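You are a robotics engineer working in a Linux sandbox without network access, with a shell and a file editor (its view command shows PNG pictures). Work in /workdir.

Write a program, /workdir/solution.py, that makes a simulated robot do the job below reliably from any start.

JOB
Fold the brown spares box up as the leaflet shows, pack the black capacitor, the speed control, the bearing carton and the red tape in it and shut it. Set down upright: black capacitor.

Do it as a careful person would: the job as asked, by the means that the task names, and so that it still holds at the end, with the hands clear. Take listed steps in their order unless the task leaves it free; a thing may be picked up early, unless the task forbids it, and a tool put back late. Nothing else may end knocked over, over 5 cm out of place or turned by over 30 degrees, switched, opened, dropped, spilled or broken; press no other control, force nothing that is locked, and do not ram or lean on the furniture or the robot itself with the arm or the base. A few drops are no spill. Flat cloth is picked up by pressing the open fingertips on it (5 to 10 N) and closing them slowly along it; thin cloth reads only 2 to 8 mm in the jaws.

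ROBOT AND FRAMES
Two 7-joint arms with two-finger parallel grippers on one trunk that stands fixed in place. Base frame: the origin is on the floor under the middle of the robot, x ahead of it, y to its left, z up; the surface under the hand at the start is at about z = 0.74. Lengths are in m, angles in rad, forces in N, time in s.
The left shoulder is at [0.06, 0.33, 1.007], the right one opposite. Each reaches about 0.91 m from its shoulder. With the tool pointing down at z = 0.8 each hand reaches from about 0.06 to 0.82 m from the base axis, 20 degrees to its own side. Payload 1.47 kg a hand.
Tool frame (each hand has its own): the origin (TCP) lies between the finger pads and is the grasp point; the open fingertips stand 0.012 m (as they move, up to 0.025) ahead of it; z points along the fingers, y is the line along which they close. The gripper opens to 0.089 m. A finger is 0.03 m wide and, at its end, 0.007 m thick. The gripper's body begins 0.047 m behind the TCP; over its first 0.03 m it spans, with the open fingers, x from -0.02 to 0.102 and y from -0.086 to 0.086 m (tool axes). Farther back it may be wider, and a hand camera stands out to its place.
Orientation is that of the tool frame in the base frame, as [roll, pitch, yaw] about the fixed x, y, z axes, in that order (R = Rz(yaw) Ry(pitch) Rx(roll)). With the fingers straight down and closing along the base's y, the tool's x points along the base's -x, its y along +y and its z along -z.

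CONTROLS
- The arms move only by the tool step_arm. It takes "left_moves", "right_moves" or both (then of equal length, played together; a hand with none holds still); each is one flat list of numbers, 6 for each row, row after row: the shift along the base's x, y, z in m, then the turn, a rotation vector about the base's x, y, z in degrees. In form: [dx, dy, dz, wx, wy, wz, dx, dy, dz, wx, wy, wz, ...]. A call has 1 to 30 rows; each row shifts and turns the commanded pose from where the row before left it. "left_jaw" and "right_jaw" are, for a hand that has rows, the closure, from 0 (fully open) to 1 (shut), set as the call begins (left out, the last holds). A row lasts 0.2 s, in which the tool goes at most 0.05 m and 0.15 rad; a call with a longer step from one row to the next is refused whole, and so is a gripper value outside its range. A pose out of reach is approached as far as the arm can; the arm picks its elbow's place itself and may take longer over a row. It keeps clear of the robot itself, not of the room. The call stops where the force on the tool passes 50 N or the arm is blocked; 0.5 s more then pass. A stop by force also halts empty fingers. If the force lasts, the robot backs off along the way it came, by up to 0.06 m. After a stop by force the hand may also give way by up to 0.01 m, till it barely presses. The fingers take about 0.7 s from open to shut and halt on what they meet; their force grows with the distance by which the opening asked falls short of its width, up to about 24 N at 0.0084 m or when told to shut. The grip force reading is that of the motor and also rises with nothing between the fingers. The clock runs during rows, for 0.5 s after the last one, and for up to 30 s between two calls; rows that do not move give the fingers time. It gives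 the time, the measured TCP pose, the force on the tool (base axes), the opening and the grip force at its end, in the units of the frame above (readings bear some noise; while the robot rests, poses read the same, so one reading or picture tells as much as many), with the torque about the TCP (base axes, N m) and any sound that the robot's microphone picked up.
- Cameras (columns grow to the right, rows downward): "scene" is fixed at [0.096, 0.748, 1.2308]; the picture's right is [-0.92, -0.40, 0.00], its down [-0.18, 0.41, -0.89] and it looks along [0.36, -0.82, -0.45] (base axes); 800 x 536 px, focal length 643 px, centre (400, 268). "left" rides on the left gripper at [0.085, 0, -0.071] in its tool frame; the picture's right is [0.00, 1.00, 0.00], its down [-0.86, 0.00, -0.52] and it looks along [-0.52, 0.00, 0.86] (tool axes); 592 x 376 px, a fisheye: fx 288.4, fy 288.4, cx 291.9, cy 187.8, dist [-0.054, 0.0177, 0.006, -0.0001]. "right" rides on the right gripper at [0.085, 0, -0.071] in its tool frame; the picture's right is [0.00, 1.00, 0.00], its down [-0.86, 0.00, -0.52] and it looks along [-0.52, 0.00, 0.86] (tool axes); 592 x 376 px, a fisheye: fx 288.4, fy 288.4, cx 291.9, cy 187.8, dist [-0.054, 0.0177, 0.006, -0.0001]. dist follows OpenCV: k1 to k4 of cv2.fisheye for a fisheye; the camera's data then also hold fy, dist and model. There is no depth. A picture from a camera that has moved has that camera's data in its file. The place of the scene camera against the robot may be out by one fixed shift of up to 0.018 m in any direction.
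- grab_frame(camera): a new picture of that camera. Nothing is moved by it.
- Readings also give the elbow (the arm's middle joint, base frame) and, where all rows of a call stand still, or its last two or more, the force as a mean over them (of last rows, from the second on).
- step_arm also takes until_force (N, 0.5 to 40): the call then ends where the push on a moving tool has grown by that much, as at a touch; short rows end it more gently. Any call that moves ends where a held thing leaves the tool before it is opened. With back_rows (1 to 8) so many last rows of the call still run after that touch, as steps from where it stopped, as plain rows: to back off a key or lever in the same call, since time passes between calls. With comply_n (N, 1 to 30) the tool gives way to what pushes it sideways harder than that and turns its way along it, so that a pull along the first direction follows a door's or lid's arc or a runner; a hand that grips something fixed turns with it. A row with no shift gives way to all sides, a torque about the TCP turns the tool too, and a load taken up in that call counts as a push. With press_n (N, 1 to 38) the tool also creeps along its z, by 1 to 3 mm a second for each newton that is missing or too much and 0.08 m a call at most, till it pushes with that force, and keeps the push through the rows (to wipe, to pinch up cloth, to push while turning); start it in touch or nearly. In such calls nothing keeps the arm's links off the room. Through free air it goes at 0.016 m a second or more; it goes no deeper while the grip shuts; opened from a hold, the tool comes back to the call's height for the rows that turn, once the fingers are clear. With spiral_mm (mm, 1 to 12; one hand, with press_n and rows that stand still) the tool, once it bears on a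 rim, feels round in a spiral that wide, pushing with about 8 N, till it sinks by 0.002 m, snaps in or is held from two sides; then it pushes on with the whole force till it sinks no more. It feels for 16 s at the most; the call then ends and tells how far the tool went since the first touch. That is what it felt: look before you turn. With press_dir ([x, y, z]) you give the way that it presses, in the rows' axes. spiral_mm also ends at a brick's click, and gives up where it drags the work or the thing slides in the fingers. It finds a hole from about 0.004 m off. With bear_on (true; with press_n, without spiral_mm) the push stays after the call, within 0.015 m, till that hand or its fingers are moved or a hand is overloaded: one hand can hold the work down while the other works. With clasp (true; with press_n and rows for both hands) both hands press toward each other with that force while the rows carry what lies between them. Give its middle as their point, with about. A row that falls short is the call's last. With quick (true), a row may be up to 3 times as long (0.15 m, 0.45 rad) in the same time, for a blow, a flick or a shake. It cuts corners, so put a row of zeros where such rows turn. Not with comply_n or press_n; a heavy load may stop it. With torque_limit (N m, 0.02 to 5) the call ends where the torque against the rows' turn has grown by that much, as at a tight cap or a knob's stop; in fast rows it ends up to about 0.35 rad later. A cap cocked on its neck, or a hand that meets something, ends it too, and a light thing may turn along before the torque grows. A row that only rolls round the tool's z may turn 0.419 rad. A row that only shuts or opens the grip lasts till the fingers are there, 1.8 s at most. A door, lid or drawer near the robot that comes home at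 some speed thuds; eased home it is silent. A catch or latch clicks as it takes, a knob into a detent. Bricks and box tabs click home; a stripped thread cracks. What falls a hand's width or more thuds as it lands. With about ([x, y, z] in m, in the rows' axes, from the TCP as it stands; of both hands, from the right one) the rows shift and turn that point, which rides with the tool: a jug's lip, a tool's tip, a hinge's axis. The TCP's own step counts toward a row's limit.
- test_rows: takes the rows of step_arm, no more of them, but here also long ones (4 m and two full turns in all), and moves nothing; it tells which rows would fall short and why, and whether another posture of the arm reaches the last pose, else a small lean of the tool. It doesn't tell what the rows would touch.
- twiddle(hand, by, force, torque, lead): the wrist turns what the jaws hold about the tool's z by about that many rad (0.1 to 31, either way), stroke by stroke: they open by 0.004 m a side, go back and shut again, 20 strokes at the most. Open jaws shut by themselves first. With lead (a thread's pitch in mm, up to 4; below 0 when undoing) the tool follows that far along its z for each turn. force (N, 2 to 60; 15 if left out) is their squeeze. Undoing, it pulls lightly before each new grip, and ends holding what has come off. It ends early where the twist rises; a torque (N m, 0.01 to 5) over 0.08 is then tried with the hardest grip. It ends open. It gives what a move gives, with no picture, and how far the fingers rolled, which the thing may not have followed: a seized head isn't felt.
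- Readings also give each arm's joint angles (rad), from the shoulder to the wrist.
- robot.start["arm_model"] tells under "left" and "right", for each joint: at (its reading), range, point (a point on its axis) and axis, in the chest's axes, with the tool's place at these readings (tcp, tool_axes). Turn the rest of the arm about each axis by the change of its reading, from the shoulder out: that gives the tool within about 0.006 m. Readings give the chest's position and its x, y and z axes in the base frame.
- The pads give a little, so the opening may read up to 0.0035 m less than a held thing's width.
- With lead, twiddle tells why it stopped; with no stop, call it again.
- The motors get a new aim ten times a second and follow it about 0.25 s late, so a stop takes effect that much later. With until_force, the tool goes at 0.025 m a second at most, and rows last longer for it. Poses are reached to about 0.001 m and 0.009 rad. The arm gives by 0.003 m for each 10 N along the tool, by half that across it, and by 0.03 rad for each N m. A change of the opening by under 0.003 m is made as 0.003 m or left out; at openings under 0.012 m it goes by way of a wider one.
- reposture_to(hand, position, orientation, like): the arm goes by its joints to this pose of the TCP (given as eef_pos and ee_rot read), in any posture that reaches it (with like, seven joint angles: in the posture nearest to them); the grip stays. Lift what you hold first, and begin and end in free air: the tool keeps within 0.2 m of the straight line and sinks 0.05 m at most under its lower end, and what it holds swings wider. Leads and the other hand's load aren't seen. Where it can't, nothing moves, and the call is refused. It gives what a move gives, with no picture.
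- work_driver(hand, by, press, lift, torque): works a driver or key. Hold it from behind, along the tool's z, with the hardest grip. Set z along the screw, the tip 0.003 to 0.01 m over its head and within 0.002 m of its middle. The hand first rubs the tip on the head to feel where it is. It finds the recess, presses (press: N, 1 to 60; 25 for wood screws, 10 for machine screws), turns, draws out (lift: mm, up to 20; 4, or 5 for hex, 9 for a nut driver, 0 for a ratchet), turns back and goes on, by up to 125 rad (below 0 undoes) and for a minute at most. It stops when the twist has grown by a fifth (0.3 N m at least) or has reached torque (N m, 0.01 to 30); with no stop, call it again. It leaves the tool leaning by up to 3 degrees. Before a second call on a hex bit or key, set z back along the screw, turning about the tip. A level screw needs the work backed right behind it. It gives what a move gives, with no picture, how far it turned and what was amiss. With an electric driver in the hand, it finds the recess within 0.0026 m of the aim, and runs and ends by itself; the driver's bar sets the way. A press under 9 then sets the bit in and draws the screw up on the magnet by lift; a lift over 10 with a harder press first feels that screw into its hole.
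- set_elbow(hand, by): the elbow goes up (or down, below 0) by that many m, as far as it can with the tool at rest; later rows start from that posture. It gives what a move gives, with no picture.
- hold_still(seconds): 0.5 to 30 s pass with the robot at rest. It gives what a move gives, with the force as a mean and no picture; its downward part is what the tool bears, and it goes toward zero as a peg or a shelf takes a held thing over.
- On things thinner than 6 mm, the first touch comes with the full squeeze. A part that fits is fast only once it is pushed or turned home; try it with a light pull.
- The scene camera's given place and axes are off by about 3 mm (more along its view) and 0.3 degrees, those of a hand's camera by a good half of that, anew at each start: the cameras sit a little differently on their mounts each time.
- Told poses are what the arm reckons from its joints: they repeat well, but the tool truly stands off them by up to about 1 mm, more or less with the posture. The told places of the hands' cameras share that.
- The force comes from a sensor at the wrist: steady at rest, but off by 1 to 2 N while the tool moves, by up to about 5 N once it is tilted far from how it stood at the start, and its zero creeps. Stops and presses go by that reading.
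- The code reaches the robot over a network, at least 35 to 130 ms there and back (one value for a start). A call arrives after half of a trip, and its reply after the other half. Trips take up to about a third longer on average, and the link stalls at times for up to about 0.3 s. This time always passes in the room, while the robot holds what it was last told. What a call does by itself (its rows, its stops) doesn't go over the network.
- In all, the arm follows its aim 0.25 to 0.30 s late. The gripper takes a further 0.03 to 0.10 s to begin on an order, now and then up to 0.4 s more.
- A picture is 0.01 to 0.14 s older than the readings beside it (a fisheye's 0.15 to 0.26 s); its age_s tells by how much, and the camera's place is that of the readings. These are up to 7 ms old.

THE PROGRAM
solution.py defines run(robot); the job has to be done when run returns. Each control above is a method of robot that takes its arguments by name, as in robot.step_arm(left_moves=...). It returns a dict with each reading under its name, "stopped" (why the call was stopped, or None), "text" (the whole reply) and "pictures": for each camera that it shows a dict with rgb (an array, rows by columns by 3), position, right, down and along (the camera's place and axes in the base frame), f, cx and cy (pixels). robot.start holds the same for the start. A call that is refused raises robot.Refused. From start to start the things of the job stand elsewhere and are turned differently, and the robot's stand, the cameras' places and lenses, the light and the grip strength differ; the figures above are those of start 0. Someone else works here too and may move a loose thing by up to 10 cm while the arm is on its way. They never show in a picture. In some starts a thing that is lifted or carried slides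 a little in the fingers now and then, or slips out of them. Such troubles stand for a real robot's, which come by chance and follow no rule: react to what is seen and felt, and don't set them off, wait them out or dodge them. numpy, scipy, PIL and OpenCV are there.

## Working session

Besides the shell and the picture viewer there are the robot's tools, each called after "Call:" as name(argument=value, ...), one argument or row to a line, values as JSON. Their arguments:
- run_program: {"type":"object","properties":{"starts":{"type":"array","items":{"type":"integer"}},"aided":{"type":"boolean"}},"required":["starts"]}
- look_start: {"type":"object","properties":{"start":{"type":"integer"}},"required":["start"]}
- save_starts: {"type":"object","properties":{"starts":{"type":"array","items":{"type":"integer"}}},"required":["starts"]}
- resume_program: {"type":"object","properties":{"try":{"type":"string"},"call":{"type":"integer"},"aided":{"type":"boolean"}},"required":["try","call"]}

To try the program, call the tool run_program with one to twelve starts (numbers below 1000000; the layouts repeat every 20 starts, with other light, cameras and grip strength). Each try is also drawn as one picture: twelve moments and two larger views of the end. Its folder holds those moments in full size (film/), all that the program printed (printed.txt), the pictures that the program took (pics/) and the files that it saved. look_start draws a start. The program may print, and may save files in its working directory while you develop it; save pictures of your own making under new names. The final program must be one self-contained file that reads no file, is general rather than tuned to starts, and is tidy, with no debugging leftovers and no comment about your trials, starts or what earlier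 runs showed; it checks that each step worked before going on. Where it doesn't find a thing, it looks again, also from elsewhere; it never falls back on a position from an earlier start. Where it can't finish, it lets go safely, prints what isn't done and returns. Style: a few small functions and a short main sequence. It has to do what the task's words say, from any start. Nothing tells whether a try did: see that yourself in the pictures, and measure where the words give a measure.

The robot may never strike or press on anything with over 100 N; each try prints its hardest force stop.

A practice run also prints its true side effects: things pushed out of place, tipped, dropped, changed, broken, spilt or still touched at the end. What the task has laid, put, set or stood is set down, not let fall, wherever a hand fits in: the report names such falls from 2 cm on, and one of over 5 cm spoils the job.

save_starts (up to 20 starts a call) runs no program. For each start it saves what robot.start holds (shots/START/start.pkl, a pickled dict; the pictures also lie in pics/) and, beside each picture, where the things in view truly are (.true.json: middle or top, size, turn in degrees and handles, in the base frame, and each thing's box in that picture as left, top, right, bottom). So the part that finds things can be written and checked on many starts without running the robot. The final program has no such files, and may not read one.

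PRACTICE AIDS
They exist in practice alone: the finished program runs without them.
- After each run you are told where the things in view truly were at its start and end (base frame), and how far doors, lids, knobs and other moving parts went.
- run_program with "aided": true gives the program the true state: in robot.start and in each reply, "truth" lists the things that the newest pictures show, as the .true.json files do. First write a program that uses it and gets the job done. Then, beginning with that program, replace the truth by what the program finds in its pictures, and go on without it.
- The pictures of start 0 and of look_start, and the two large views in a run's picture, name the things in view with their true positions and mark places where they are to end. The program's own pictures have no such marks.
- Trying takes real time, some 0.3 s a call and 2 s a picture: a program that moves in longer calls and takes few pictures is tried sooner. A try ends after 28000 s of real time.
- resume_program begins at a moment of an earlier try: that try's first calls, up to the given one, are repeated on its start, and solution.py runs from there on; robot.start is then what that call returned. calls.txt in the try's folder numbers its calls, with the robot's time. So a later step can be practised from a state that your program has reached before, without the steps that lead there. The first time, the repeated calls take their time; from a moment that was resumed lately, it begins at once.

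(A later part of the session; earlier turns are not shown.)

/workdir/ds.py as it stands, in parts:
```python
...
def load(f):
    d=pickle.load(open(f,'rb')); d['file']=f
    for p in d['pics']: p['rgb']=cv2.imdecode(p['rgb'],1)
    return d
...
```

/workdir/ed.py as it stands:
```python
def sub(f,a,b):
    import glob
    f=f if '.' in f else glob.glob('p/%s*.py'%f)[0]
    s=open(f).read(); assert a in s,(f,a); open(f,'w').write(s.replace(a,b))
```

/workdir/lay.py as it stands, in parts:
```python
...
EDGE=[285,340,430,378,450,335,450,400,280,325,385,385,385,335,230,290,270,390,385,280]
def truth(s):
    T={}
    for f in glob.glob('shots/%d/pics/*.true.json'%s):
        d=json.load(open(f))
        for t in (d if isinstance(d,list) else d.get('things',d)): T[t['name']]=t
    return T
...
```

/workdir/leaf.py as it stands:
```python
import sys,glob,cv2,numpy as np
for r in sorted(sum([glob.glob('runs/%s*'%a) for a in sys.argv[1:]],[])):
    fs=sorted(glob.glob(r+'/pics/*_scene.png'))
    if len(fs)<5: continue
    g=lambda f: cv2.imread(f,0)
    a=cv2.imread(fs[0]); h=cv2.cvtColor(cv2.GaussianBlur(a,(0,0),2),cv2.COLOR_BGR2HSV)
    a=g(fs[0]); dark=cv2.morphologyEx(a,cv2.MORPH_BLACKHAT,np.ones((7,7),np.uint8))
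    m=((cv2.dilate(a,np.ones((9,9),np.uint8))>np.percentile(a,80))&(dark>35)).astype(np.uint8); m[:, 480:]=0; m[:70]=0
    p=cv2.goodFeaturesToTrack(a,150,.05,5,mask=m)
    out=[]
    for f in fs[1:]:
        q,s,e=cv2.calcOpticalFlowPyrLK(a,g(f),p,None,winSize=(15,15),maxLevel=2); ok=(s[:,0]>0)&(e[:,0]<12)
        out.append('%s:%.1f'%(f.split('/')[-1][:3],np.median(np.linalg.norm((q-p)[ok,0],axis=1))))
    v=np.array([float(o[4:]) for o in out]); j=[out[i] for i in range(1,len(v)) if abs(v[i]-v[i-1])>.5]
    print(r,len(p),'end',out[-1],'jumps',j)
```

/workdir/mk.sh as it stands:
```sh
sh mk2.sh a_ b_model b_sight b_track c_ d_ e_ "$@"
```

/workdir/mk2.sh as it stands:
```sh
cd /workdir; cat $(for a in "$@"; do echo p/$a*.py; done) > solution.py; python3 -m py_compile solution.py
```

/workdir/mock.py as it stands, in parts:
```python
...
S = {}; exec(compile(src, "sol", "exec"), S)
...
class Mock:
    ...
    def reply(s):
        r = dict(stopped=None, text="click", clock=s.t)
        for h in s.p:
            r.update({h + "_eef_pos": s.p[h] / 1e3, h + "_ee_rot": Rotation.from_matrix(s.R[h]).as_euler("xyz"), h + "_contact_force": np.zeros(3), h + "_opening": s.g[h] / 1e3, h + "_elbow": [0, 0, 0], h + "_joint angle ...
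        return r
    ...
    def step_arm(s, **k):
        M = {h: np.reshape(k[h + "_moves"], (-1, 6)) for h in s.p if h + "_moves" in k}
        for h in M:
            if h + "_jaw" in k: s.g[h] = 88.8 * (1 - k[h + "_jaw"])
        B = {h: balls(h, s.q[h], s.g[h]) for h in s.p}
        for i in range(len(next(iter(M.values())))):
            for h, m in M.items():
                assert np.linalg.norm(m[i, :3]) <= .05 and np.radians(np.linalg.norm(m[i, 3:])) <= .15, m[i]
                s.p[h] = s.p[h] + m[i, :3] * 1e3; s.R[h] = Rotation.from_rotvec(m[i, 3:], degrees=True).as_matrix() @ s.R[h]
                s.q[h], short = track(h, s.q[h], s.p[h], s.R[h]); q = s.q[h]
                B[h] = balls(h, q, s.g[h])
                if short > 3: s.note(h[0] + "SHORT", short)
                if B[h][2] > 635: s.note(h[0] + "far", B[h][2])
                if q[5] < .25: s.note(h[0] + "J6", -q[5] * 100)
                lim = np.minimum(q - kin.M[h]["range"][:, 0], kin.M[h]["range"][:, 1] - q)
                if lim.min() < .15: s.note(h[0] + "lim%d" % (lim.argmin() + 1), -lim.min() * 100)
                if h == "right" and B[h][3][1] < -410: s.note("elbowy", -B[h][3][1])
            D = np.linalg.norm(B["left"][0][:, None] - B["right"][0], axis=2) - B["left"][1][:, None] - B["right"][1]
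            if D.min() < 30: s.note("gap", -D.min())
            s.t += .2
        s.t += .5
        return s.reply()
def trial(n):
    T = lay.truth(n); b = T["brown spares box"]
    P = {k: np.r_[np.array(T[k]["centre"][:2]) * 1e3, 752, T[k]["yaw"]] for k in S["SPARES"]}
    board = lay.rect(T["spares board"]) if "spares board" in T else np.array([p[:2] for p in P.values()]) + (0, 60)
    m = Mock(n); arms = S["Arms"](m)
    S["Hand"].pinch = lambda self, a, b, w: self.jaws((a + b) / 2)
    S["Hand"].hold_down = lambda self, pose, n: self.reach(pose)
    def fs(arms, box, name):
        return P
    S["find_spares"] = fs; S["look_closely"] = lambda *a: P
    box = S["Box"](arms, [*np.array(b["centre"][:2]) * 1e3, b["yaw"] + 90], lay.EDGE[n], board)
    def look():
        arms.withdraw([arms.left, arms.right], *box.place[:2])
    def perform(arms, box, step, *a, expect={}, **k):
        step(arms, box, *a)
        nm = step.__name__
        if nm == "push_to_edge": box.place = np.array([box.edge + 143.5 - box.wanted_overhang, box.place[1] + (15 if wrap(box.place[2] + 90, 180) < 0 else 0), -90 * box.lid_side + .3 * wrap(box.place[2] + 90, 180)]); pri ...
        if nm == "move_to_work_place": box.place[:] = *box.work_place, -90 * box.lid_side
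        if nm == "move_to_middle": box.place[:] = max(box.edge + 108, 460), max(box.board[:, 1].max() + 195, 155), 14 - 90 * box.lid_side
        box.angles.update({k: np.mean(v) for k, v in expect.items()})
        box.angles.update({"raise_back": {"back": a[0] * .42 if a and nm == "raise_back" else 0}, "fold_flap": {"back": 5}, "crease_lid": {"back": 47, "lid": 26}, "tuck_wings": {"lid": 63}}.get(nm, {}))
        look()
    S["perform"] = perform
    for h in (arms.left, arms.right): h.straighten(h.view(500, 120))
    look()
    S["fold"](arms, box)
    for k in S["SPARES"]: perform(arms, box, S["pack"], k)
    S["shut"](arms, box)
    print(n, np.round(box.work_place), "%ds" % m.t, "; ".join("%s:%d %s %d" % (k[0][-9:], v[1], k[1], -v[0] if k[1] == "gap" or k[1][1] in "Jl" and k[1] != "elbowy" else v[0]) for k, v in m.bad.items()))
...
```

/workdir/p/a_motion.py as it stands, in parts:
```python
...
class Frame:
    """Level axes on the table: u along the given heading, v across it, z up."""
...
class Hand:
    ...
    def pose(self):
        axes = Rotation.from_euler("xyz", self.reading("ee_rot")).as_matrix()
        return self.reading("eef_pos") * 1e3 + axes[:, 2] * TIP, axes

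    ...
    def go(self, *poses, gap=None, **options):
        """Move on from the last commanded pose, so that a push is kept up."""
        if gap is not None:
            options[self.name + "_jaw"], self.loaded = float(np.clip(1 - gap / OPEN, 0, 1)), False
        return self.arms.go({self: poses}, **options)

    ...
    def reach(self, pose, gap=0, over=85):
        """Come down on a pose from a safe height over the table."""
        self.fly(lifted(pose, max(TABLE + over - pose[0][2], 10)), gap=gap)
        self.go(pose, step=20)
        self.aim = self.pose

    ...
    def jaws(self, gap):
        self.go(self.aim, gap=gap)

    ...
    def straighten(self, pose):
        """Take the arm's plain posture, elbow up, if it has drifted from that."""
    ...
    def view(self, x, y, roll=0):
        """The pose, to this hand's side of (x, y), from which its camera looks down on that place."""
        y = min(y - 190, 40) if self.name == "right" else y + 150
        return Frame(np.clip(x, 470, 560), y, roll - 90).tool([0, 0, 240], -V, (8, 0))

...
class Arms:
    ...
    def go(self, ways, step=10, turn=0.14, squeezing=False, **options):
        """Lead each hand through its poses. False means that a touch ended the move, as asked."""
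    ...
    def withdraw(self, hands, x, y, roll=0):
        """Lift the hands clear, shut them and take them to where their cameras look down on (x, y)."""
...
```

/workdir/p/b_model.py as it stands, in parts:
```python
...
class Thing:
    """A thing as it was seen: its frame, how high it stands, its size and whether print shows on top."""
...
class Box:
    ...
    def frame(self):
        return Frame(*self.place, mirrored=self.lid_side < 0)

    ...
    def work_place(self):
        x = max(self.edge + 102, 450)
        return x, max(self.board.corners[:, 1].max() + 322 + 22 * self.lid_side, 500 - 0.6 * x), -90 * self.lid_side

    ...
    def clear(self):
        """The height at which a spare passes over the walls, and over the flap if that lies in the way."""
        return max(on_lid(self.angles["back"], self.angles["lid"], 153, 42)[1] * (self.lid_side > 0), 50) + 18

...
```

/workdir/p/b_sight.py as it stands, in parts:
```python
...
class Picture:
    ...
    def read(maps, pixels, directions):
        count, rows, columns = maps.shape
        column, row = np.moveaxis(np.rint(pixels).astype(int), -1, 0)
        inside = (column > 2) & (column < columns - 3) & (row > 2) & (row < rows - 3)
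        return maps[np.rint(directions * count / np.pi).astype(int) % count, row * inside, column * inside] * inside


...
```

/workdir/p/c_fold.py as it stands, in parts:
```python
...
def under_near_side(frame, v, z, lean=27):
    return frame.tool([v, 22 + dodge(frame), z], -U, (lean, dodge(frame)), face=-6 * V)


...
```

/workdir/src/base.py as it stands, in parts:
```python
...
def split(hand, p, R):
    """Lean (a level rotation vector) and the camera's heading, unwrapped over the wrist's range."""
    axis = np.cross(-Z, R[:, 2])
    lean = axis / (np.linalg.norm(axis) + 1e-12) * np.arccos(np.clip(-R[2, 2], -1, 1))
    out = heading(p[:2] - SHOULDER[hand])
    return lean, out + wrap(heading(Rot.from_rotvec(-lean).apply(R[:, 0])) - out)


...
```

```bash
cd /workdir && sed -n 90,104p mock.py; cat lay.py | head -20; python3 - <<'EOF'
s=open('mock.py').read()
s=s[:s.index('def trial(n):')]+'''
def trial(n, x, y, xm):
    T = lay.truth(n); b = T["brown spares box"]; Thing = S["Thing"]
    P = {k: Thing(k, [*np.array(T[k]["centre"][:2]) * 1e3, T[k]["yaw"], 12], S["LOOKS"][k][1][0], True) for k in S["SPARES"]}
    m = Mock(n); arms = S["Arms"](m); arms.clicks = 5
    S["Hand"].pinch = lambda self, a, b, w: self.jaws((a + b) / 2)
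    S["Hand"].hold_down = lambda self, pose, n: self.reach(pose)
    S["look_for_spare"] = lambda *a: dict(P); S["snap"] = lambda *a: 0; S["still_there"] = lambda *a: True; S["packed"] = lambda box: box.set_down
    box = S["Box"](arms, np.array([*np.array(b["centre"][:2]) * 1e3, b["yaw"] + 90]), lay.EDGE[n])
    c = np.mean([p.frame.origin[:2] for p in P.values()], 0); box.board = Thing("board", [*c, T["red tape"]["yaw"], 0], (170, 200, 12))
    top = box.board.corners[:, 1].max()
    S["Box"].work_place = property(lambda s: (x, max(top + 322 + 22 * s.lid_side, y), -90 * s.lid_side))
    S["Box"].middle_place = property(lambda s: (xm, max(top + 195, 155), 14 - 90 * s.lid_side))
    def perform(arms, box, step, *a, expect={}, first=None, **k):
        nm = step.__name__
        if nm in ("crease_far_side", "fold_near_side"): return
        if nm == "move_to_work_place": box.place = np.array(box.work_place); m.bad.clear(); return
        if first: first(arms, box)
        step(arms, box, *a)
        box.angles.update({k: np.mean(v) for k, v in expect.items()})
        arms.withdraw([arms.left, arms.right], *box.place[:2])
    S["perform"] = perform
    for h in (arms.left, arms.right): h.straighten(h.view(500, 110))
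    for f in ("fold_box", "pack_box", "shut_box"): S[f](arms, box)
    print(n, np.round(box.work_place), xm, "; ".join("%s %s %.0f" % (*k, v[0]) for k, v in m.bad.items() if "repost" not in k[1]))
for a in sys.argv[1:]: trial(*map(int, a.split(",")))
'''
s=s.replace("B[h][3][1] < -410","B[h][3][1] < -345")
open('mock2.py','w').write(s)
EOF
time python3 mock2.py 14,450,230,460 14,430,242,440 14,410,254,425 15,450,230,460 15,410,254,425
```

```text
        if nm == "push_to_edge": box.place = np.array([box.edge + 143.5 - box.wanted_overhang, box.place[1] + (15 if wrap(box.place[2] + 90, 180) < 0 else 0), -90 * box.lid_side + .3 * wrap(box.place[2] + 90, 180)]); print("dodge", S["dodge"](box.rightward), end=" ")
        if nm == "move_to_work_place": box.place[:] = *box.work_place, -90 * box.lid_side
        if nm == "move_to_middle": box.place[:] = max(box.edge + 108, 460), max(box.board[:, 1].max() + 195, 155), 14 - 90 * box.lid_side
        box.angles.update({k: np.mean(v) for k, v in expect.items()})
        box.angles.update({"raise_back": {"back": a[0] * .42 if a and nm == "raise_back" else 0}, "fold_flap": {"back": 5}, "crease_lid": {"back": 47, "lid": 26}, "tuck_wings": {"lid": 63}}.get(nm, {}))
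        look()
    S["perform"] = perform
    for h in (arms.left, arms.right): h.straighten(h.view(500, 120))
    look()
    S["fold"](arms, box)
    for k in S["SPARES"]: perform(arms, box, S["pack"], k)
    S["shut"](arms, box)
    print(n, np.round(box.work_place), "%ds" % m.t, "; ".join("%s:%d %s %d" % (k[0][-9:], v[1], k[1], -v[0] if k[1] == "gap" or k[1][1] in "Jl" and k[1] != "elbowy" else v[0]) for k, v in m.bad.items()))
if __name__ == "__main__":
  for n in map(int, sys.argv[1:]) if sys.argv[1:] else range(20): trial(n)
import json,glob,numpy as np
EDGE=[285,340,430,378,450,335,450,400,280,325,385,385,385,335,230,290,270,390,385,280]
def truth(s):
    T={}
    for f in glob.glob('shots/%d/pics/*.true.json'%s):
        d=json.load(open(f))
        for t in (d if isinstance(d,list) else d.get('things',d)): T[t['name']]=t
    return T
def rect(t):
    c=np.array(t['centre'][:2])*1e3; a=np.radians(t['yaw']); R=np.array([[np.cos(a),-np.sin(a)],[np.sin(a),np.cos(a)]])
    return c+np.array([[1,1],[1,-1],[-1,-1],[-1,1]])*np.array(t['size'][:2])*500@R.T
if __name__=='__main__':
  for s in range(20):
    T=truth(s); b=T['brown spares box']
    it=[T[n] for n in ('black capacitor','speed control','bearing carton','red tape') if n in T]
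    P=np.array([t['centre'][:2] for t in it])*1e3
    print(s,EDGE[s],'box',np.round(np.array(b['centre'])*1e3),(b['yaw']+90+180)%360-180,'items',P.mean(0).round(),'maxy',P[:,1].max(),'far',np.hypot(*(P-[60,-330]).T).max().round(), 'board',rect(T['spares board']).round().tolist() if 'spares board' in T else None, [t['foot_top_z'][0] for t in it][:1], b['size'])
14 [450 230 -90] 460 fold_ear gap -22; fold_wing elbowy 374; pack elbowy 374
14 [430 242 -90] 440 fold_ear gap -23; fold_wing elbowy 375; pack elbowy 372; tuck_wings elbowy 349
14 [410 254 -90] 425 fold_ear llim4 -15; fold_ear gap -24; fold_wing elbowy 391; fold_wing rJ6 -19; withdraw elbowy 354; raise_back elbowy 354; pack elbowy 368; tuck_wings elbowy 360
15 [450 230  90] 460 fold_ear gap -24; fold_wing llim4 -12; pack elbowy 377; tuck_wings elbowy 350
15 [410 254  90] 425 fold_ear gap -25; roll_front rJ6 -20; fold_wing llim4 -9; pack elbowy 378; tuck_wings elbowy 364
real	0m11.136s
user	0m11.052s
sys	0m0.112s
```

```bash
cd /workdir && python3 mock2.py 14,418,249,428 14,418,270,428 14,415,290,428 15,418,249,428 15,418,270,428 15,415,290,428
```

```text
14 [418 249 -90] 428 fold_ear gap -23; fold_wing elbowy 393; fold_wing rJ6 -21; withdraw elbowy 352; raise_back elbowy 353; pack elbowy 370; tuck_wings elbowy 358
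14 [418 270 -90] 428 fold_ear gap -20; withdraw gap -30; fold_wing elbowy 358; pack elbowy 372; pack rJ6 -22; tuck_wings elbowy 359
14 [415 290 -90] 428 fold_ear gap -18; withdraw gap -25; pack elbowy 374; pack rJ6 -20; tuck_wings elbowy 361
15 [418 249  90] 428 fold_ear gap -25; roll_front rJ6 -22; fold_wing llim4 -9; pack elbowy 377; tuck_wings elbowy 363
15 [418 270  90] 428 fold_ear gap -21; withdraw gap -29; roll_front rJ6 -19; fold_wing llim4 -9; pack elbowy 378; tuck_wings elbowy 363
15 [415 290  90] 428 fold_ear gap -19; withdraw gap -25; roll_front rJ6 -15; fold_wing llim4 -9; pack elbowy 395; tuck_wings elbowy 363
```

```bash
cd /workdir && python3 - <<'EOF'
from ed import sub
sub('b_model', '''        x = max(self.edge + 102, 450)
        return x, max(self.board.corners[:, 1].max() + 322 + 22 * self.lid_side, 500 - 0.6 * x), -90 * self.lid_side
''', '''        """Wholly on the table and clear of the board, but not so far in that a hand meets the leaflet."""
        x = max(self.edge + 102, np.clip(self.edge + 172, 427 - 9 * self.lid_side, 450))
        y = np.interp(x, [418, 450, 550], [270, 230, 170])
        return x, max(self.board.corners[:, 1].max() + 322 + 22 * self.lid_side, y), -90 * self.lid_side
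''')
sub('b_model', "return max(self.edge + 108, 460), max(", "return self.work_place[0] + 8, max(")
import pickle,glob
for f in sorted(glob.glob('runs/070_start1535/look*.pkl'))[6:12]:
    d=pickle.load(open(f,'rb')); print(d['tag'],d['t'],d['state'].get('place'))
EOF
for r in runs/05[5-9]_* runs/062_* runs/070_*; do [ -f $r/trace.txt ] && echo "$(echo $r | sed 's/.*start//') $(grep -E 'fold_near_side:[0-9]+ l ' $r/trace.txt | sed -n 3p | sed -E 's/.* l (\[[^]]*\]) (F\[[^]]*\]) (g[0-9.]*).*/\1 \3/; s/  */ /g')"; done | tr '\n' ';'
```

```text
push_to_edge 77.6 [466.2643917  225.75326174  74.40580586]
push_to_edge 96.6 [432.99695563 214.89426942  83.75172655]
crease_far_side 132.3 [392.56000585 213.85086051  86.90335289]
fold_near_side 159.9 [395.15692434 213.1754252   87.72136283]
fold_near_side 166.6 [395.15692434 213.1754252   87.72136283]
fold_near_side 204.7 [398.81028599 213.39302465  88.1743892 ]
14 [387.7 182. 2.9] g0.0;35 [422.6 194.4 2.9] g0.0;38 ;4 [579.3 280.2 1.3] g0.0;37 [525.2 301. 2.4] g0.0;55 [423. 196.5 2.9] g0.0;58 ;22 [562.5 127.3 2.6] g0.0;27 [527.1 230.5 3.1] g0.0;30 [534.7 307.8 3. ] g0.0;78 [508.7 184.9 3. ] g0.0;21 [485.3 241. 3. ] g0.0;25 [465.7 181.7 3.4] g0.0;26 [551.5 191.7 3.7] g0.0;31 [523.1 199.3 2.7] g0.0;10 [530.4 299.6 3.1] g0.0;13 [486.2 265.8 2.9] g0.0;16 [422.9 189.8 3.1] g0.0;17 [532.2 302.2 3. ] g0.0;19 [421.1 143.2 3.2] g0.0;8 [427.7 208.5 3.6] g0.0;9 [469.6 231.7 3.3] g0.0;1303 [528.6 133.9 3.3] g0.0;1426 [561. 197.6 3.1] g0.0;1535 [429.4 193.7 3.1] g0.0;1648 [425. 207.4 3.1] g0.0;1769 [479.3 228.5 3.1] g0.0;1877 [534.1 303.7 3.3] g0.0;1996 [423.5 189.6 3.1] g0.0;945 [466.1 181.9 3.3] g0.0;
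```

```bash
cd /workdir && grep -n -A8 "def work_place" p/b_model.py && cat > p/dev_h.py <<'EOF'


def run(robot):
    arms = Arms(robot)
    frame = Frame(395.157, 213.175, 87.721 - 180)
    np.set_printoptions(precision=1, suppress=True)
    start = arms.left.pose[0][0]
    for k in range(8):
        frame = Frame(395.157 + arms.left.pose[0][0] - start, 213.175, 87.721 - 180)
        try:
            arms.right.go(*[under_near_side(frame, *p) for p in [(139, -15), (130, -2), (127.3, 1.7)]], step=6)
        except Trouble as t:
            print(k, arms.reply["text"][:900])
            return
        print(k, arms.left.pose[0], arms.left.force, round(arms.left.opening, 1), arms.right.force)
        arms.right.go(under_near_side(frame, 139, -15), under_near_side(frame, 151, -16), step=6)
EOF
sh mk.sh dev_h
```

```text
107:    def work_place(self):
108-        """Wholly on the table and clear of the board, but not so far in that a hand meets the leaflet."""
109-        x = max(self.edge + 102, np.clip(self.edge + 172, 427 - 9 * self.lid_side, 450))
110-        y = np.interp(x, [418, 450, 550], [270, 230, 170])
111-        return x, max(self.board.corners[:, 1].max() + 322 + 22 * self.lid_side, y), -90 * self.lid_side
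112-
113-    @property
114-    def middle_place(self):
115-        return self.work_place[0] + 8, max(self.board.corners[:, 1].max() + 195, 155), 14 - 90 * self.lid_side
```

Call:
resume_program(
  try="070_start1535",
  call=89,
)

```text
start 1535: the program ran to its end; ended at 179 s after 17 calls; force stops 0; side effects: spares box is still touched; picture: runs/074_start1535/film.png
truly, at the start (base frame, m): brown spares box middle [0.467, 0.227, 0.741], turned -16.0 degrees; black capacitor middle [0.458, -0.218, 0.768], turned -157.0 degrees; brown spares box inside top [0.467, 0.229, 0.743], turned -16.0 degrees; speed control middle [0.411, -0.344, 0.77], turned -168.0 degrees; bearing carton middle [0.49, -0.317, 0.764], turned -154.0 degrees; red tape middle [0.379, -0.247, 0.761], turned -162.0 degrees; spares board middle [0.435, -0.283, 0.746], turned -162.0 degrees; brown spares box inner wall middle [0.423, 0.073, 0.741], turned to -0.0 degrees (shut 90.0, open 0.0); brown spares box wall top middle [0.431, 0.099, 0.741], turned to -0.0 degrees (shut 90.0, open 0.0); brown spares box front wall middle [0.438, 0.125, 0.741], turned to -0.0 degrees (shut 90.0, open 0.0); brown spares box left front ear middle [0.321, 0.156, 0.741], turned to -0.0 degrees (shut 90.0, open 0.0); box leaflet middle [0.765, -0.068, 0.873], turned -110.0 degrees; brown spares box left side middle [0.35, 0.26, 0.741], turned to 0.0 degrees (shut 90.0, open 0.0); brown spares box right front ear middle [0.554, 0.091, 0.741], turned to -0.0 degrees (shut 90.0, open 0.0); brown spares box right side middle [0.583, 0.195, 0.741], turned to 0.0 degrees (shut 90.0, open 0.0); brown spares box back wall middle [0.495, 0.329, 0.741], turned to -0.0 degrees (shut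 90.0, open 0.0)
truly, at the end (base frame, m): brown spares box middle [0.4, 0.217, 0.741], turned -2.0 degrees; black capacitor middle [0.458, -0.218, 0.768], turned -157.0 degrees; brown spares box inside top [0.4, 0.218, 0.743], turned -2.0 degrees; speed control middle [0.411, -0.344, 0.77], turned -168.0 degrees; bearing carton middle [0.49, -0.317, 0.764], turned -154.0 degrees; red tape middle [0.379, -0.247, 0.761], turned -162.0 degrees; brown spares box left side middle [0.28, 0.221, 0.747], turned to 14.2 degrees (shut 90.0, open 0.0); brown spares box left front ear middle [0.276, 0.113, 0.747], turned to -0.1 degrees (shut 90.0, open 0.0); brown spares box right side middle [0.52, 0.212, 0.748], turned to 14.9 degrees (shut 90.0, open 0.0); brown spares box front wall middle [0.396, 0.111, 0.742], turned to 0.5 degrees (shut 90.0, open 0.0); brown spares box back wall middle [0.403, 0.322, 0.741], turned to 0.1 degrees (shut 90.0, open 0.0); brown spares box wall top middle [0.395, 0.083, 0.742], turned to -0.0 degrees (shut 90.0, open 0.0); brown spares box right front ear middle [0.516, 0.105, 0.748], turned to 0.3 degrees (shut 90.0, open 0.0); brown spares box right back ear middle [0.523, 0.318, 0.748], turned to 0.2 degrees (shut 90.0, open 0.0); brown spares box inner wall middle [0.394, 0.057, 0.742], turned to -0.0 degrees (shut 90.0, open 0.0); brown spares box left back ear middle [0.284, 0.326, 0.747], turned to -0.0 degrees (shut 90.0, open 0.0)
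truly, parts that move: brown spares box inner wall turns from 90 (shut) to 0 (open) degrees: -0 at the start, -0 to -0 on the way, -0 at the end; brown spares box wall top turns from 90 (shut) to 0 (open) degrees: -0 at the start, -0 to -0 on the way, -0 at the end; brown spares box front wall turns from 90 (shut) to 0 (open) degrees: -0 at the start, -0 to 0.7 on the way, 0.5 at the end; brown spares box left front ear turns from 90 (shut) to 0 (open) degrees: -0 at the start, -0.1 to -0 on the way, -0.1 at the end; brown spares box left side turns from 90 (shut) to 0 (open) degrees: 0 at the start, 0 to 32.2 on the way, 14.2 at the end; brown spares box right front ear turns from 90 (shut) to 0 (open) degrees: -0 at the start, -0 to 0.3 on the way, 0.3 at the end; brown spares box right side turns from 90 (shut) to 0 (open) degrees: 0 at the start, 0 to 14.9 on the way, 14.9 at the end; brown spares box back wall turns from 90 (shut) to 0 (open) degrees: -0 at the start, -0 to 0.1 on the way, 0.1 at the end
0 [433.2 195.4 743.4] [ 5.1 -0.8 16.7] 0.0 [-11.   -0.2  -1.4]
1 [433.2 195.5 743.4] [ 5.4 -0.7 16.6] 0.0 [-10.4  -1.4  -0.7]
2 [433.2 195.5 743.3] [ 5.2 -0.6 16.8] 0.0 [-8.7 -1.4 -1. ]
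3 [433.1 195.5 743.3] [ 5.  -0.7 17. ] 0.0 [-8.5 -1.6 -0.8]
4 [433.  195.6 743.3] [ 4.8 -0.5 17.1] 0.0 [-7.7 -2.6 -0.8]
5 [433.  195.6 743.3] [ 4.6 -0.7 17.5] 0.0 [-6.8 -1.4 -1.1]
6 [432.9 195.6 743.3] [ 4.7 -0.9 17.7] 0.0 [-6.3 -1.  -1.1]
7 [432.8 195.7 743.3] [ 4.6 -0.6 17.5] 0.0 [-6.3 -1.1 -1.2]
```

```bash
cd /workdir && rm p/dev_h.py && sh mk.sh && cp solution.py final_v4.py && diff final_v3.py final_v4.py
```

```text
385,386c385,388
<         x = max(self.edge + 102, 450)
<         return x, max(self.board.corners[:, 1].max() + 322 + 22 * self.lid_side, 500 - 0.6 * x), -90 * self.lid_side
---
>         """Wholly on the table and clear of the board, but not so far in that a hand meets the leaflet."""
>         x = max(self.edge + 102, np.clip(self.edge + 172, 427 - 9 * self.lid_side, 450))
>         y = np.interp(x, [418, 450, 550], [270, 230, 170])
>         return x, max(self.board.corners[:, 1].max() + 322 + 22 * self.lid_side, y), -90 * self.lid_side
390c392
<         return max(self.edge + 108, 460), max(self.board.corners[:, 1].max() + 195, 155), 14 - 90 * self.lid_side
---
>         return self.work_place[0] + 8, max(self.board.corners[:, 1].max() + 195, 155), 14 - 90 * self.lid_side
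786a789,798
> def shift_camera(picture, values):
>     """Shift a camera on its mount to about where it sees the box as these values have it."""
>     fit, axes, found = Fit(BoxShape(), [picture]), picture.camera[1], []
>     for height in range(-24, 25, 6):
>         picture.mount[:3] = height * Z @ axes
>         picture.mount[:3] -= (fit.slide(values, 30, [0], 3) - values)[:3] @ axes
>         found.append((fit.score(values), *picture.mount[:3]))
>     picture.mount[:3] = max(found)[1:]
> 
> 
791,792c803
<     astray = Fit(BoxShape(), [scene]).slide(values, 60, [0], 3) - values
<     scene.mount[:3] = -astray[:3] @ scene.camera[1]
---
>     shift_camera(scene, values)
```

Call:
run_program(
  starts=[3214,3310,3416],
)

```text
start 3214: the program ran to its end; ended at 920 s after 484 calls; force stops 0; side effects: none; picture: runs/075_start3214/film.png
truly, at the start (base frame, m): brown spares box middle [0.367, 0.205, 0.741], turned 174.0 degrees; black capacitor middle [0.504, -0.224, 0.768], turned -159.0 degrees; brown spares box inside top [0.367, 0.203, 0.743], turned 174.0 degrees; speed control middle [0.452, -0.348, 0.77], turned -170.0 degrees; bearing carton middle [0.533, -0.325, 0.764], turned -156.0 degrees; red tape middle [0.424, -0.25, 0.761], turned -164.0 degrees; brown spares box left back ear middle [0.476, 0.088, 0.741], turned to 0.0 degrees (shut 90.0, open 0.0); brown spares box left side middle [0.487, 0.193, 0.741], turned to 0.0 degrees (shut 90.0, open 0.0); spares board middle [0.479, -0.288, 0.746], turned -164.0 degrees; brown spares box left lid wing middle [0.456, -0.014, 0.741], turned to 0.0 degrees (shut 90.0, open 0.0); brown spares box back wall middle [0.356, 0.1, 0.741], turned to -0.0 degrees (shut 90.0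, open 0.0); box leaflet middle [0.726, 0.055, 0.873], turned -89.0 degrees; brown spares box lid middle [0.347, 0.0, 0.741], turned to 0.0 degrees (shut 90.0, open 0.0); brown spares box left front ear middle [0.497, 0.3, 0.741], turned to -0.0 degrees (shut 90.0, open 0.0); brown spares box front wall middle [0.377, 0.31, 0.741], turned to -0.0 degrees (shut 90.0, open 0.0); brown spares box lid flap middle [0.337, -0.096, 0.741], turned to 0.0 degrees (shut 90.0, open 0.0)
truly, at the end (base frame, m): brown spares box middle [0.427, 0.156, 0.741], turned -166.0 degrees; brown spares box inside top [0.428, 0.155, 0.743], turned -166.0 degrees; brown spares box wall top middle [0.409, 0.233, 0.79], turned to 85.7 degrees (shut 90.0, open 0.0); brown spares box front wall middle [0.408, 0.236, 0.766], turned to 89.4 degrees (shut 90.0, open 0.0); brown spares box inner wall middle [0.409, 0.229, 0.766], turned to 93.5 degrees (shut 90.0, open 0.0); brown spares box back wall middle [0.446, 0.077, 0.766], turned to 90.5 degrees (shut 90.0, open 0.0); brown spares box lid flap middle [0.411, 0.224, 0.763], turned to 94.1 degrees (shut 90.0, open 0.0); brown spares box lid middle [0.428, 0.152, 0.786], turned to 92.0 degrees (shut 90.0, open 0.0); brown spares box left lid wing middle [0.518, 0.176, 0.768], turned to 87.8 degrees (shut 90.0, open 0.0); brown spares box left side middle [0.521, 0.179, 0.766], turned to 89.5 degrees (shut 90.0, open 0.0); brown spares box right side middle [0.333, 0.133, 0.766], turned to 89.5 degrees (shut 90.0, open 0.0); box leaflet middle [0.726, 0.055, 0.873], turned -89.0 degrees; spares board middle [0.479, -0.288, 0.746], turned -164.0 degrees
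truly, parts that move: brown spares box left back ear turns from 90 (shut) to 0 (open) degrees: 0 at the start, -13.5 to 172 on the way, 90 at the end; brown spares box left side turns from 90 (shut) to 0 (open) degrees: 0 at the start, -0.1 to 141 on the way, 89.5 at the end; brown spares box left lid wing turns from 90 (shut) to 0 (open) degrees: 0 at the start, 0 to 98.7 on the way, 87.8 at the end; brown spares box back wall turns from 90 (shut) to 0 (open) degrees: -0 at the start, -0.4 to 90.5 on the way, 90.5 at the end; brown spares box lid turns from 90 (shut) to 0 (open) degrees: 0 at the start, -1 to 92 on the way, 92 at the end; brown spares box left front ear turns from 90 (shut) to 0 (open) degrees: -0 at the start, -13.6 to 172 on the way, 89.6 at the end; brown spares box front wall turns from 90 (shut) to 0 (open) degrees: -0 at the start, -0 to 90.5 on the way, 89.4 at the end; brown spares box lid flap turns from 90 (shut) to 0 (open) degrees: 0 at the start, -0.1 to 172 on the way, 94.1 at the end

start 3310: the program ran to its end; ended at 997 s after 507 calls; force stops 0; side effects: none; picture: runs/075_start3310/film.png
truly, at the start (base frame, m): brown spares box middle [0.601, 0.348, 0.741], turned -175.0 degrees; black capacitor middle [0.508, -0.204, 0.768], turned -46.0 degrees; brown spares box inside top [0.601, 0.346, 0.743], turned -175.0 degrees; speed control middle [0.642, -0.204, 0.77], turned -57.0 degrees; bearing carton middle [0.59, -0.139, 0.764], turned -43.0 degrees; red tape middle [0.562, -0.268, 0.761], turned -51.0 degrees; brown spares box right back ear middle [0.49, 0.232, 0.741], turned to 0.0 degrees (shut 90.0, open 0.0); brown spares box right lid wing middle [0.51, 0.129, 0.741], turned to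 0.0 degrees (shut 90.0, open 0.0); spares board middle [0.577, -0.203, 0.746], turned -51.0 degrees; brown spares box right side middle [0.481, 0.336, 0.741], turned to 0.0 degrees (shut 90.0, open 0.0); brown spares box lid middle [0.62, 0.142, 0.741], turned to 0.0 degrees (shut 90.0, open 0.0); brown spares box back wall middle [0.61, 0.242, 0.741], turned to -0.0 degrees (shut 90.0, open 0.0); brown spares box lid flap middle [0.628, 0.046, 0.741], turned to 0.0 degrees (shut 90.0, open 0.0); brown spares box right front ear middle [0.471, 0.443, 0.741], turned to -0.0 degrees (shut 90.0, open 0.0); brown spares box left lid wing middle [0.73, 0.149, 0.741], turned to 0.0 degrees (shut 90.0, open 0.0); brown spares box left back ear middle [0.73, 0.254, 0.741], turned to 0.0 degrees (shut 90.0, open 0.0)
truly, at the end (base frame, m): brown spares box middle [0.497, 0.155, 0.741], turned -167.0 degrees; brown spares box inside top [0.497, 0.153, 0.743], turned -167.0 degrees; brown spares box wall top middle [0.48, 0.231, 0.79], turned to 85.6 degrees (shut 90.0, open 0.0); brown spares box front wall middle [0.479, 0.235, 0.766], turned to 89.4 degrees (shut 90.0, open 0.0); brown spares box inner wall middle [0.481, 0.228, 0.766], turned to 93.5 degrees (shut 90.0, open 0.0); brown spares box lid flap middle [0.482, 0.222, 0.763], turned to 94.6 degrees (shut 90.0, open 0.0); brown spares box back wall middle [0.515, 0.075, 0.766], turned to 90.5 degrees (shut 90.0, open 0.0); brown spares box lid middle [0.498, 0.15, 0.786], turned to 92.1 degrees (shut 90.0, open 0.0); brown spares box left back ear middle [0.582, 0.094, 0.766], turned to 90.0 degrees (shut 90.0, open 0.0); brown spares box left lid wing middle [0.588, 0.173, 0.768], turned to 87.8 degrees (shut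 90.0, open 0.0); brown spares box left side middle [0.591, 0.176, 0.766], turned to 89.5 degrees (shut 90.0, open 0.0); brown spares box right side middle [0.403, 0.134, 0.766], turned to 89.5 degrees (shut 90.0, open 0.0); spares board middle [0.577, -0.203, 0.746], turned -51.0 degrees; box leaflet middle [0.865, 0.119, 0.873], turned -101.0 degrees
truly, parts that move: brown spares box right back ear turns from 90 (shut) to 0 (open) degrees: 0 at the start, -11.5 to 172 on the way, 90 at the end; brown spares box right lid wing turns from 90 (shut) to 0 (open) degrees: 0 at the start, 0 to 100.4 on the way, 87.8 at the end; brown spares box right side turns from 90 (shut) to 0 (open) degrees: 0 at the start, 0 to 140 on the way, 89.5 at the end; brown spares box lid turns from 90 (shut) to 0 (open) degrees: 0 at the start, -1.3 to 92.1 on the way, 92.1 at the end; brown spares box back wall turns from 90 (shut) to 0 (open) degrees: -0 at the start, -0 to 90.5 on the way, 90.5 at the end; brown spares box lid flap turns from 90 (shut) to 0 (open) degrees: 0 at the start, 0 to 172 on the way, 94.6 at the end; brown spares box right front ear turns from 90 (shut) to 0 (open) degrees: -0 at the start, -11.5 to 172 on the way, 89.6 at the end; brown spares box left lid wing turns from 90 (shut) to 0 (open) degrees: 0 at the start, 0 to 100.9 on the way, 87.8 at the end

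start 3416: the program ran to its end; ended at 929 s after 484 calls; force stops 0; side effects: none; picture: runs/075_start3416/film.png
truly, at the start (base frame, m): brown spares box middle [0.416, 0.212, 0.741], turned 173.0 degrees; black capacitor middle [0.362, -0.212, 0.768], turned -80.0 degrees; brown spares box inside top [0.416, 0.21, 0.743], turned 173.0 degrees; speed control middle [0.473, -0.288, 0.77], turned -91.0 degrees; bearing carton middle [0.467, -0.204, 0.764], turned -77.0 degrees; red tape middle [0.372, -0.296, 0.761], turned -85.0 degrees; spares board middle [0.42, -0.25, 0.746], turned -85.0 degrees; brown spares box back wall middle [0.402, 0.107, 0.741], turned to -0.0 degrees (shut 90.0, open 0.0); brown spares box lid middle [0.39, 0.007, 0.741], turned to -0.0 degrees (shut 90.0, open 0.0); brown spares box right back ear middle [0.283, 0.123, 0.741], turned to 0.0 degrees (shut 90.0, open 0.0); brown spares box right lid wing middle [0.28, 0.018, 0.741], turned to 0.0 degrees (shut 90.0, open 0.0); brown spares box left back ear middle [0.522, 0.092, 0.741], turned to 0.0 degrees (shut 90.0, open 0.0); brown spares box left lid wing middle [0.499, -0.01, 0.741], turned to 0.0 degrees (shut 90.0, open 0.0); brown spares box right side middle [0.296, 0.227, 0.741], turned to -0.0 degrees (shut 90.0, open 0.0); brown spares box lid flap middle [0.378, -0.088, 0.741], turned to 0.0 degrees (shut 90.0, open 0.0); brown spares box left side middle [0.536, 0.196, 0.741], turned to 0.0 degrees (shut 90.0, open 0.0)
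truly, at the end (base frame, m): brown spares box middle [0.459, 0.153, 0.741], turned -166.0 degrees; brown spares box inside top [0.459, 0.152, 0.743], turned -166.0 degrees; brown spares box wall top middle [0.44, 0.23, 0.79], turned to 85.7 degrees (shut 90.0, open 0.0); brown spares box front wall middle [0.439, 0.233, 0.766], turned to 89.4 degrees (shut 90.0, open 0.0); brown spares box inner wall middle [0.441, 0.226, 0.766], turned to 93.4 degrees (shut 90.0, open 0.0); brown spares box lid flap middle [0.442, 0.221, 0.763], turned to 94.3 degrees (shut 90.0, open 0.0); brown spares box back wall middle [0.478, 0.074, 0.766], turned to 90.5 degrees (shut 90.0, open 0.0); brown spares box lid middle [0.46, 0.149, 0.786], turned to 92.0 degrees (shut 90.0, open 0.0); brown spares box left lid wing middle [0.549, 0.173, 0.768], turned to 87.8 degrees (shut 90.0, open 0.0); brown spares box left side middle [0.553, 0.176, 0.766], turned to 89.5 degrees (shut 90.0, open 0.0); brown spares box right side middle [0.365, 0.13, 0.766], turned to 89.5 degrees (shut 90.0, open 0.0); spares board middle [0.42, -0.25, 0.746], turned -85.0 degrees; box leaflet middle [0.788, 0.149, 0.873], turned -80.0 degrees
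truly, parts that move: brown spares box back wall turns from 90 (shut) to 0 (open) degrees: -0 at the start, -0.1 to 90.5 on the way, 90.5 at the end; brown spares box lid turns from 90 (shut) to 0 (open) degrees: -0 at the start, -1.6 to 92 on the way, 92 at the end; brown spares box right back ear turns from 90 (shut) to 0 (open) degrees: 0 at the start, -4.4 to 172 on the way, 90 at the end; brown spares box right lid wing turns from 90 (shut) to 0 (open) degrees: 0 at the start, 0 to 98.8 on the way, 87.8 at the end; brown spares box left back ear turns from 90 (shut) to 0 (open) degrees: 0 at the start, -12.1 to 172 on the way, 90 at the end; brown spares box left lid wing turns from 90 (shut) to 0 (open) degrees: 0 at the start, 0 to 100.8 on the way, 87.8 at the end; brown spares box right side turns from 90 (shut) to 0 (open) degrees: -0 at the start, -0 to 136.6 on the way, 89.5 at the end; brown spares box lid flap turns from 90 (shut) to 0 (open) degrees: 0 at the start, -0.3 to 172 on the way, 94.3 at the end
```

```bash
cd /workdir && python3 leaf.py 075
```

```text
runs/075_start3214 120 end 528:0.0 jumps []
runs/075_start3310 150 end 551:0.0 jumps []
runs/075_start3416 135 end 528:0.4 jumps []
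```

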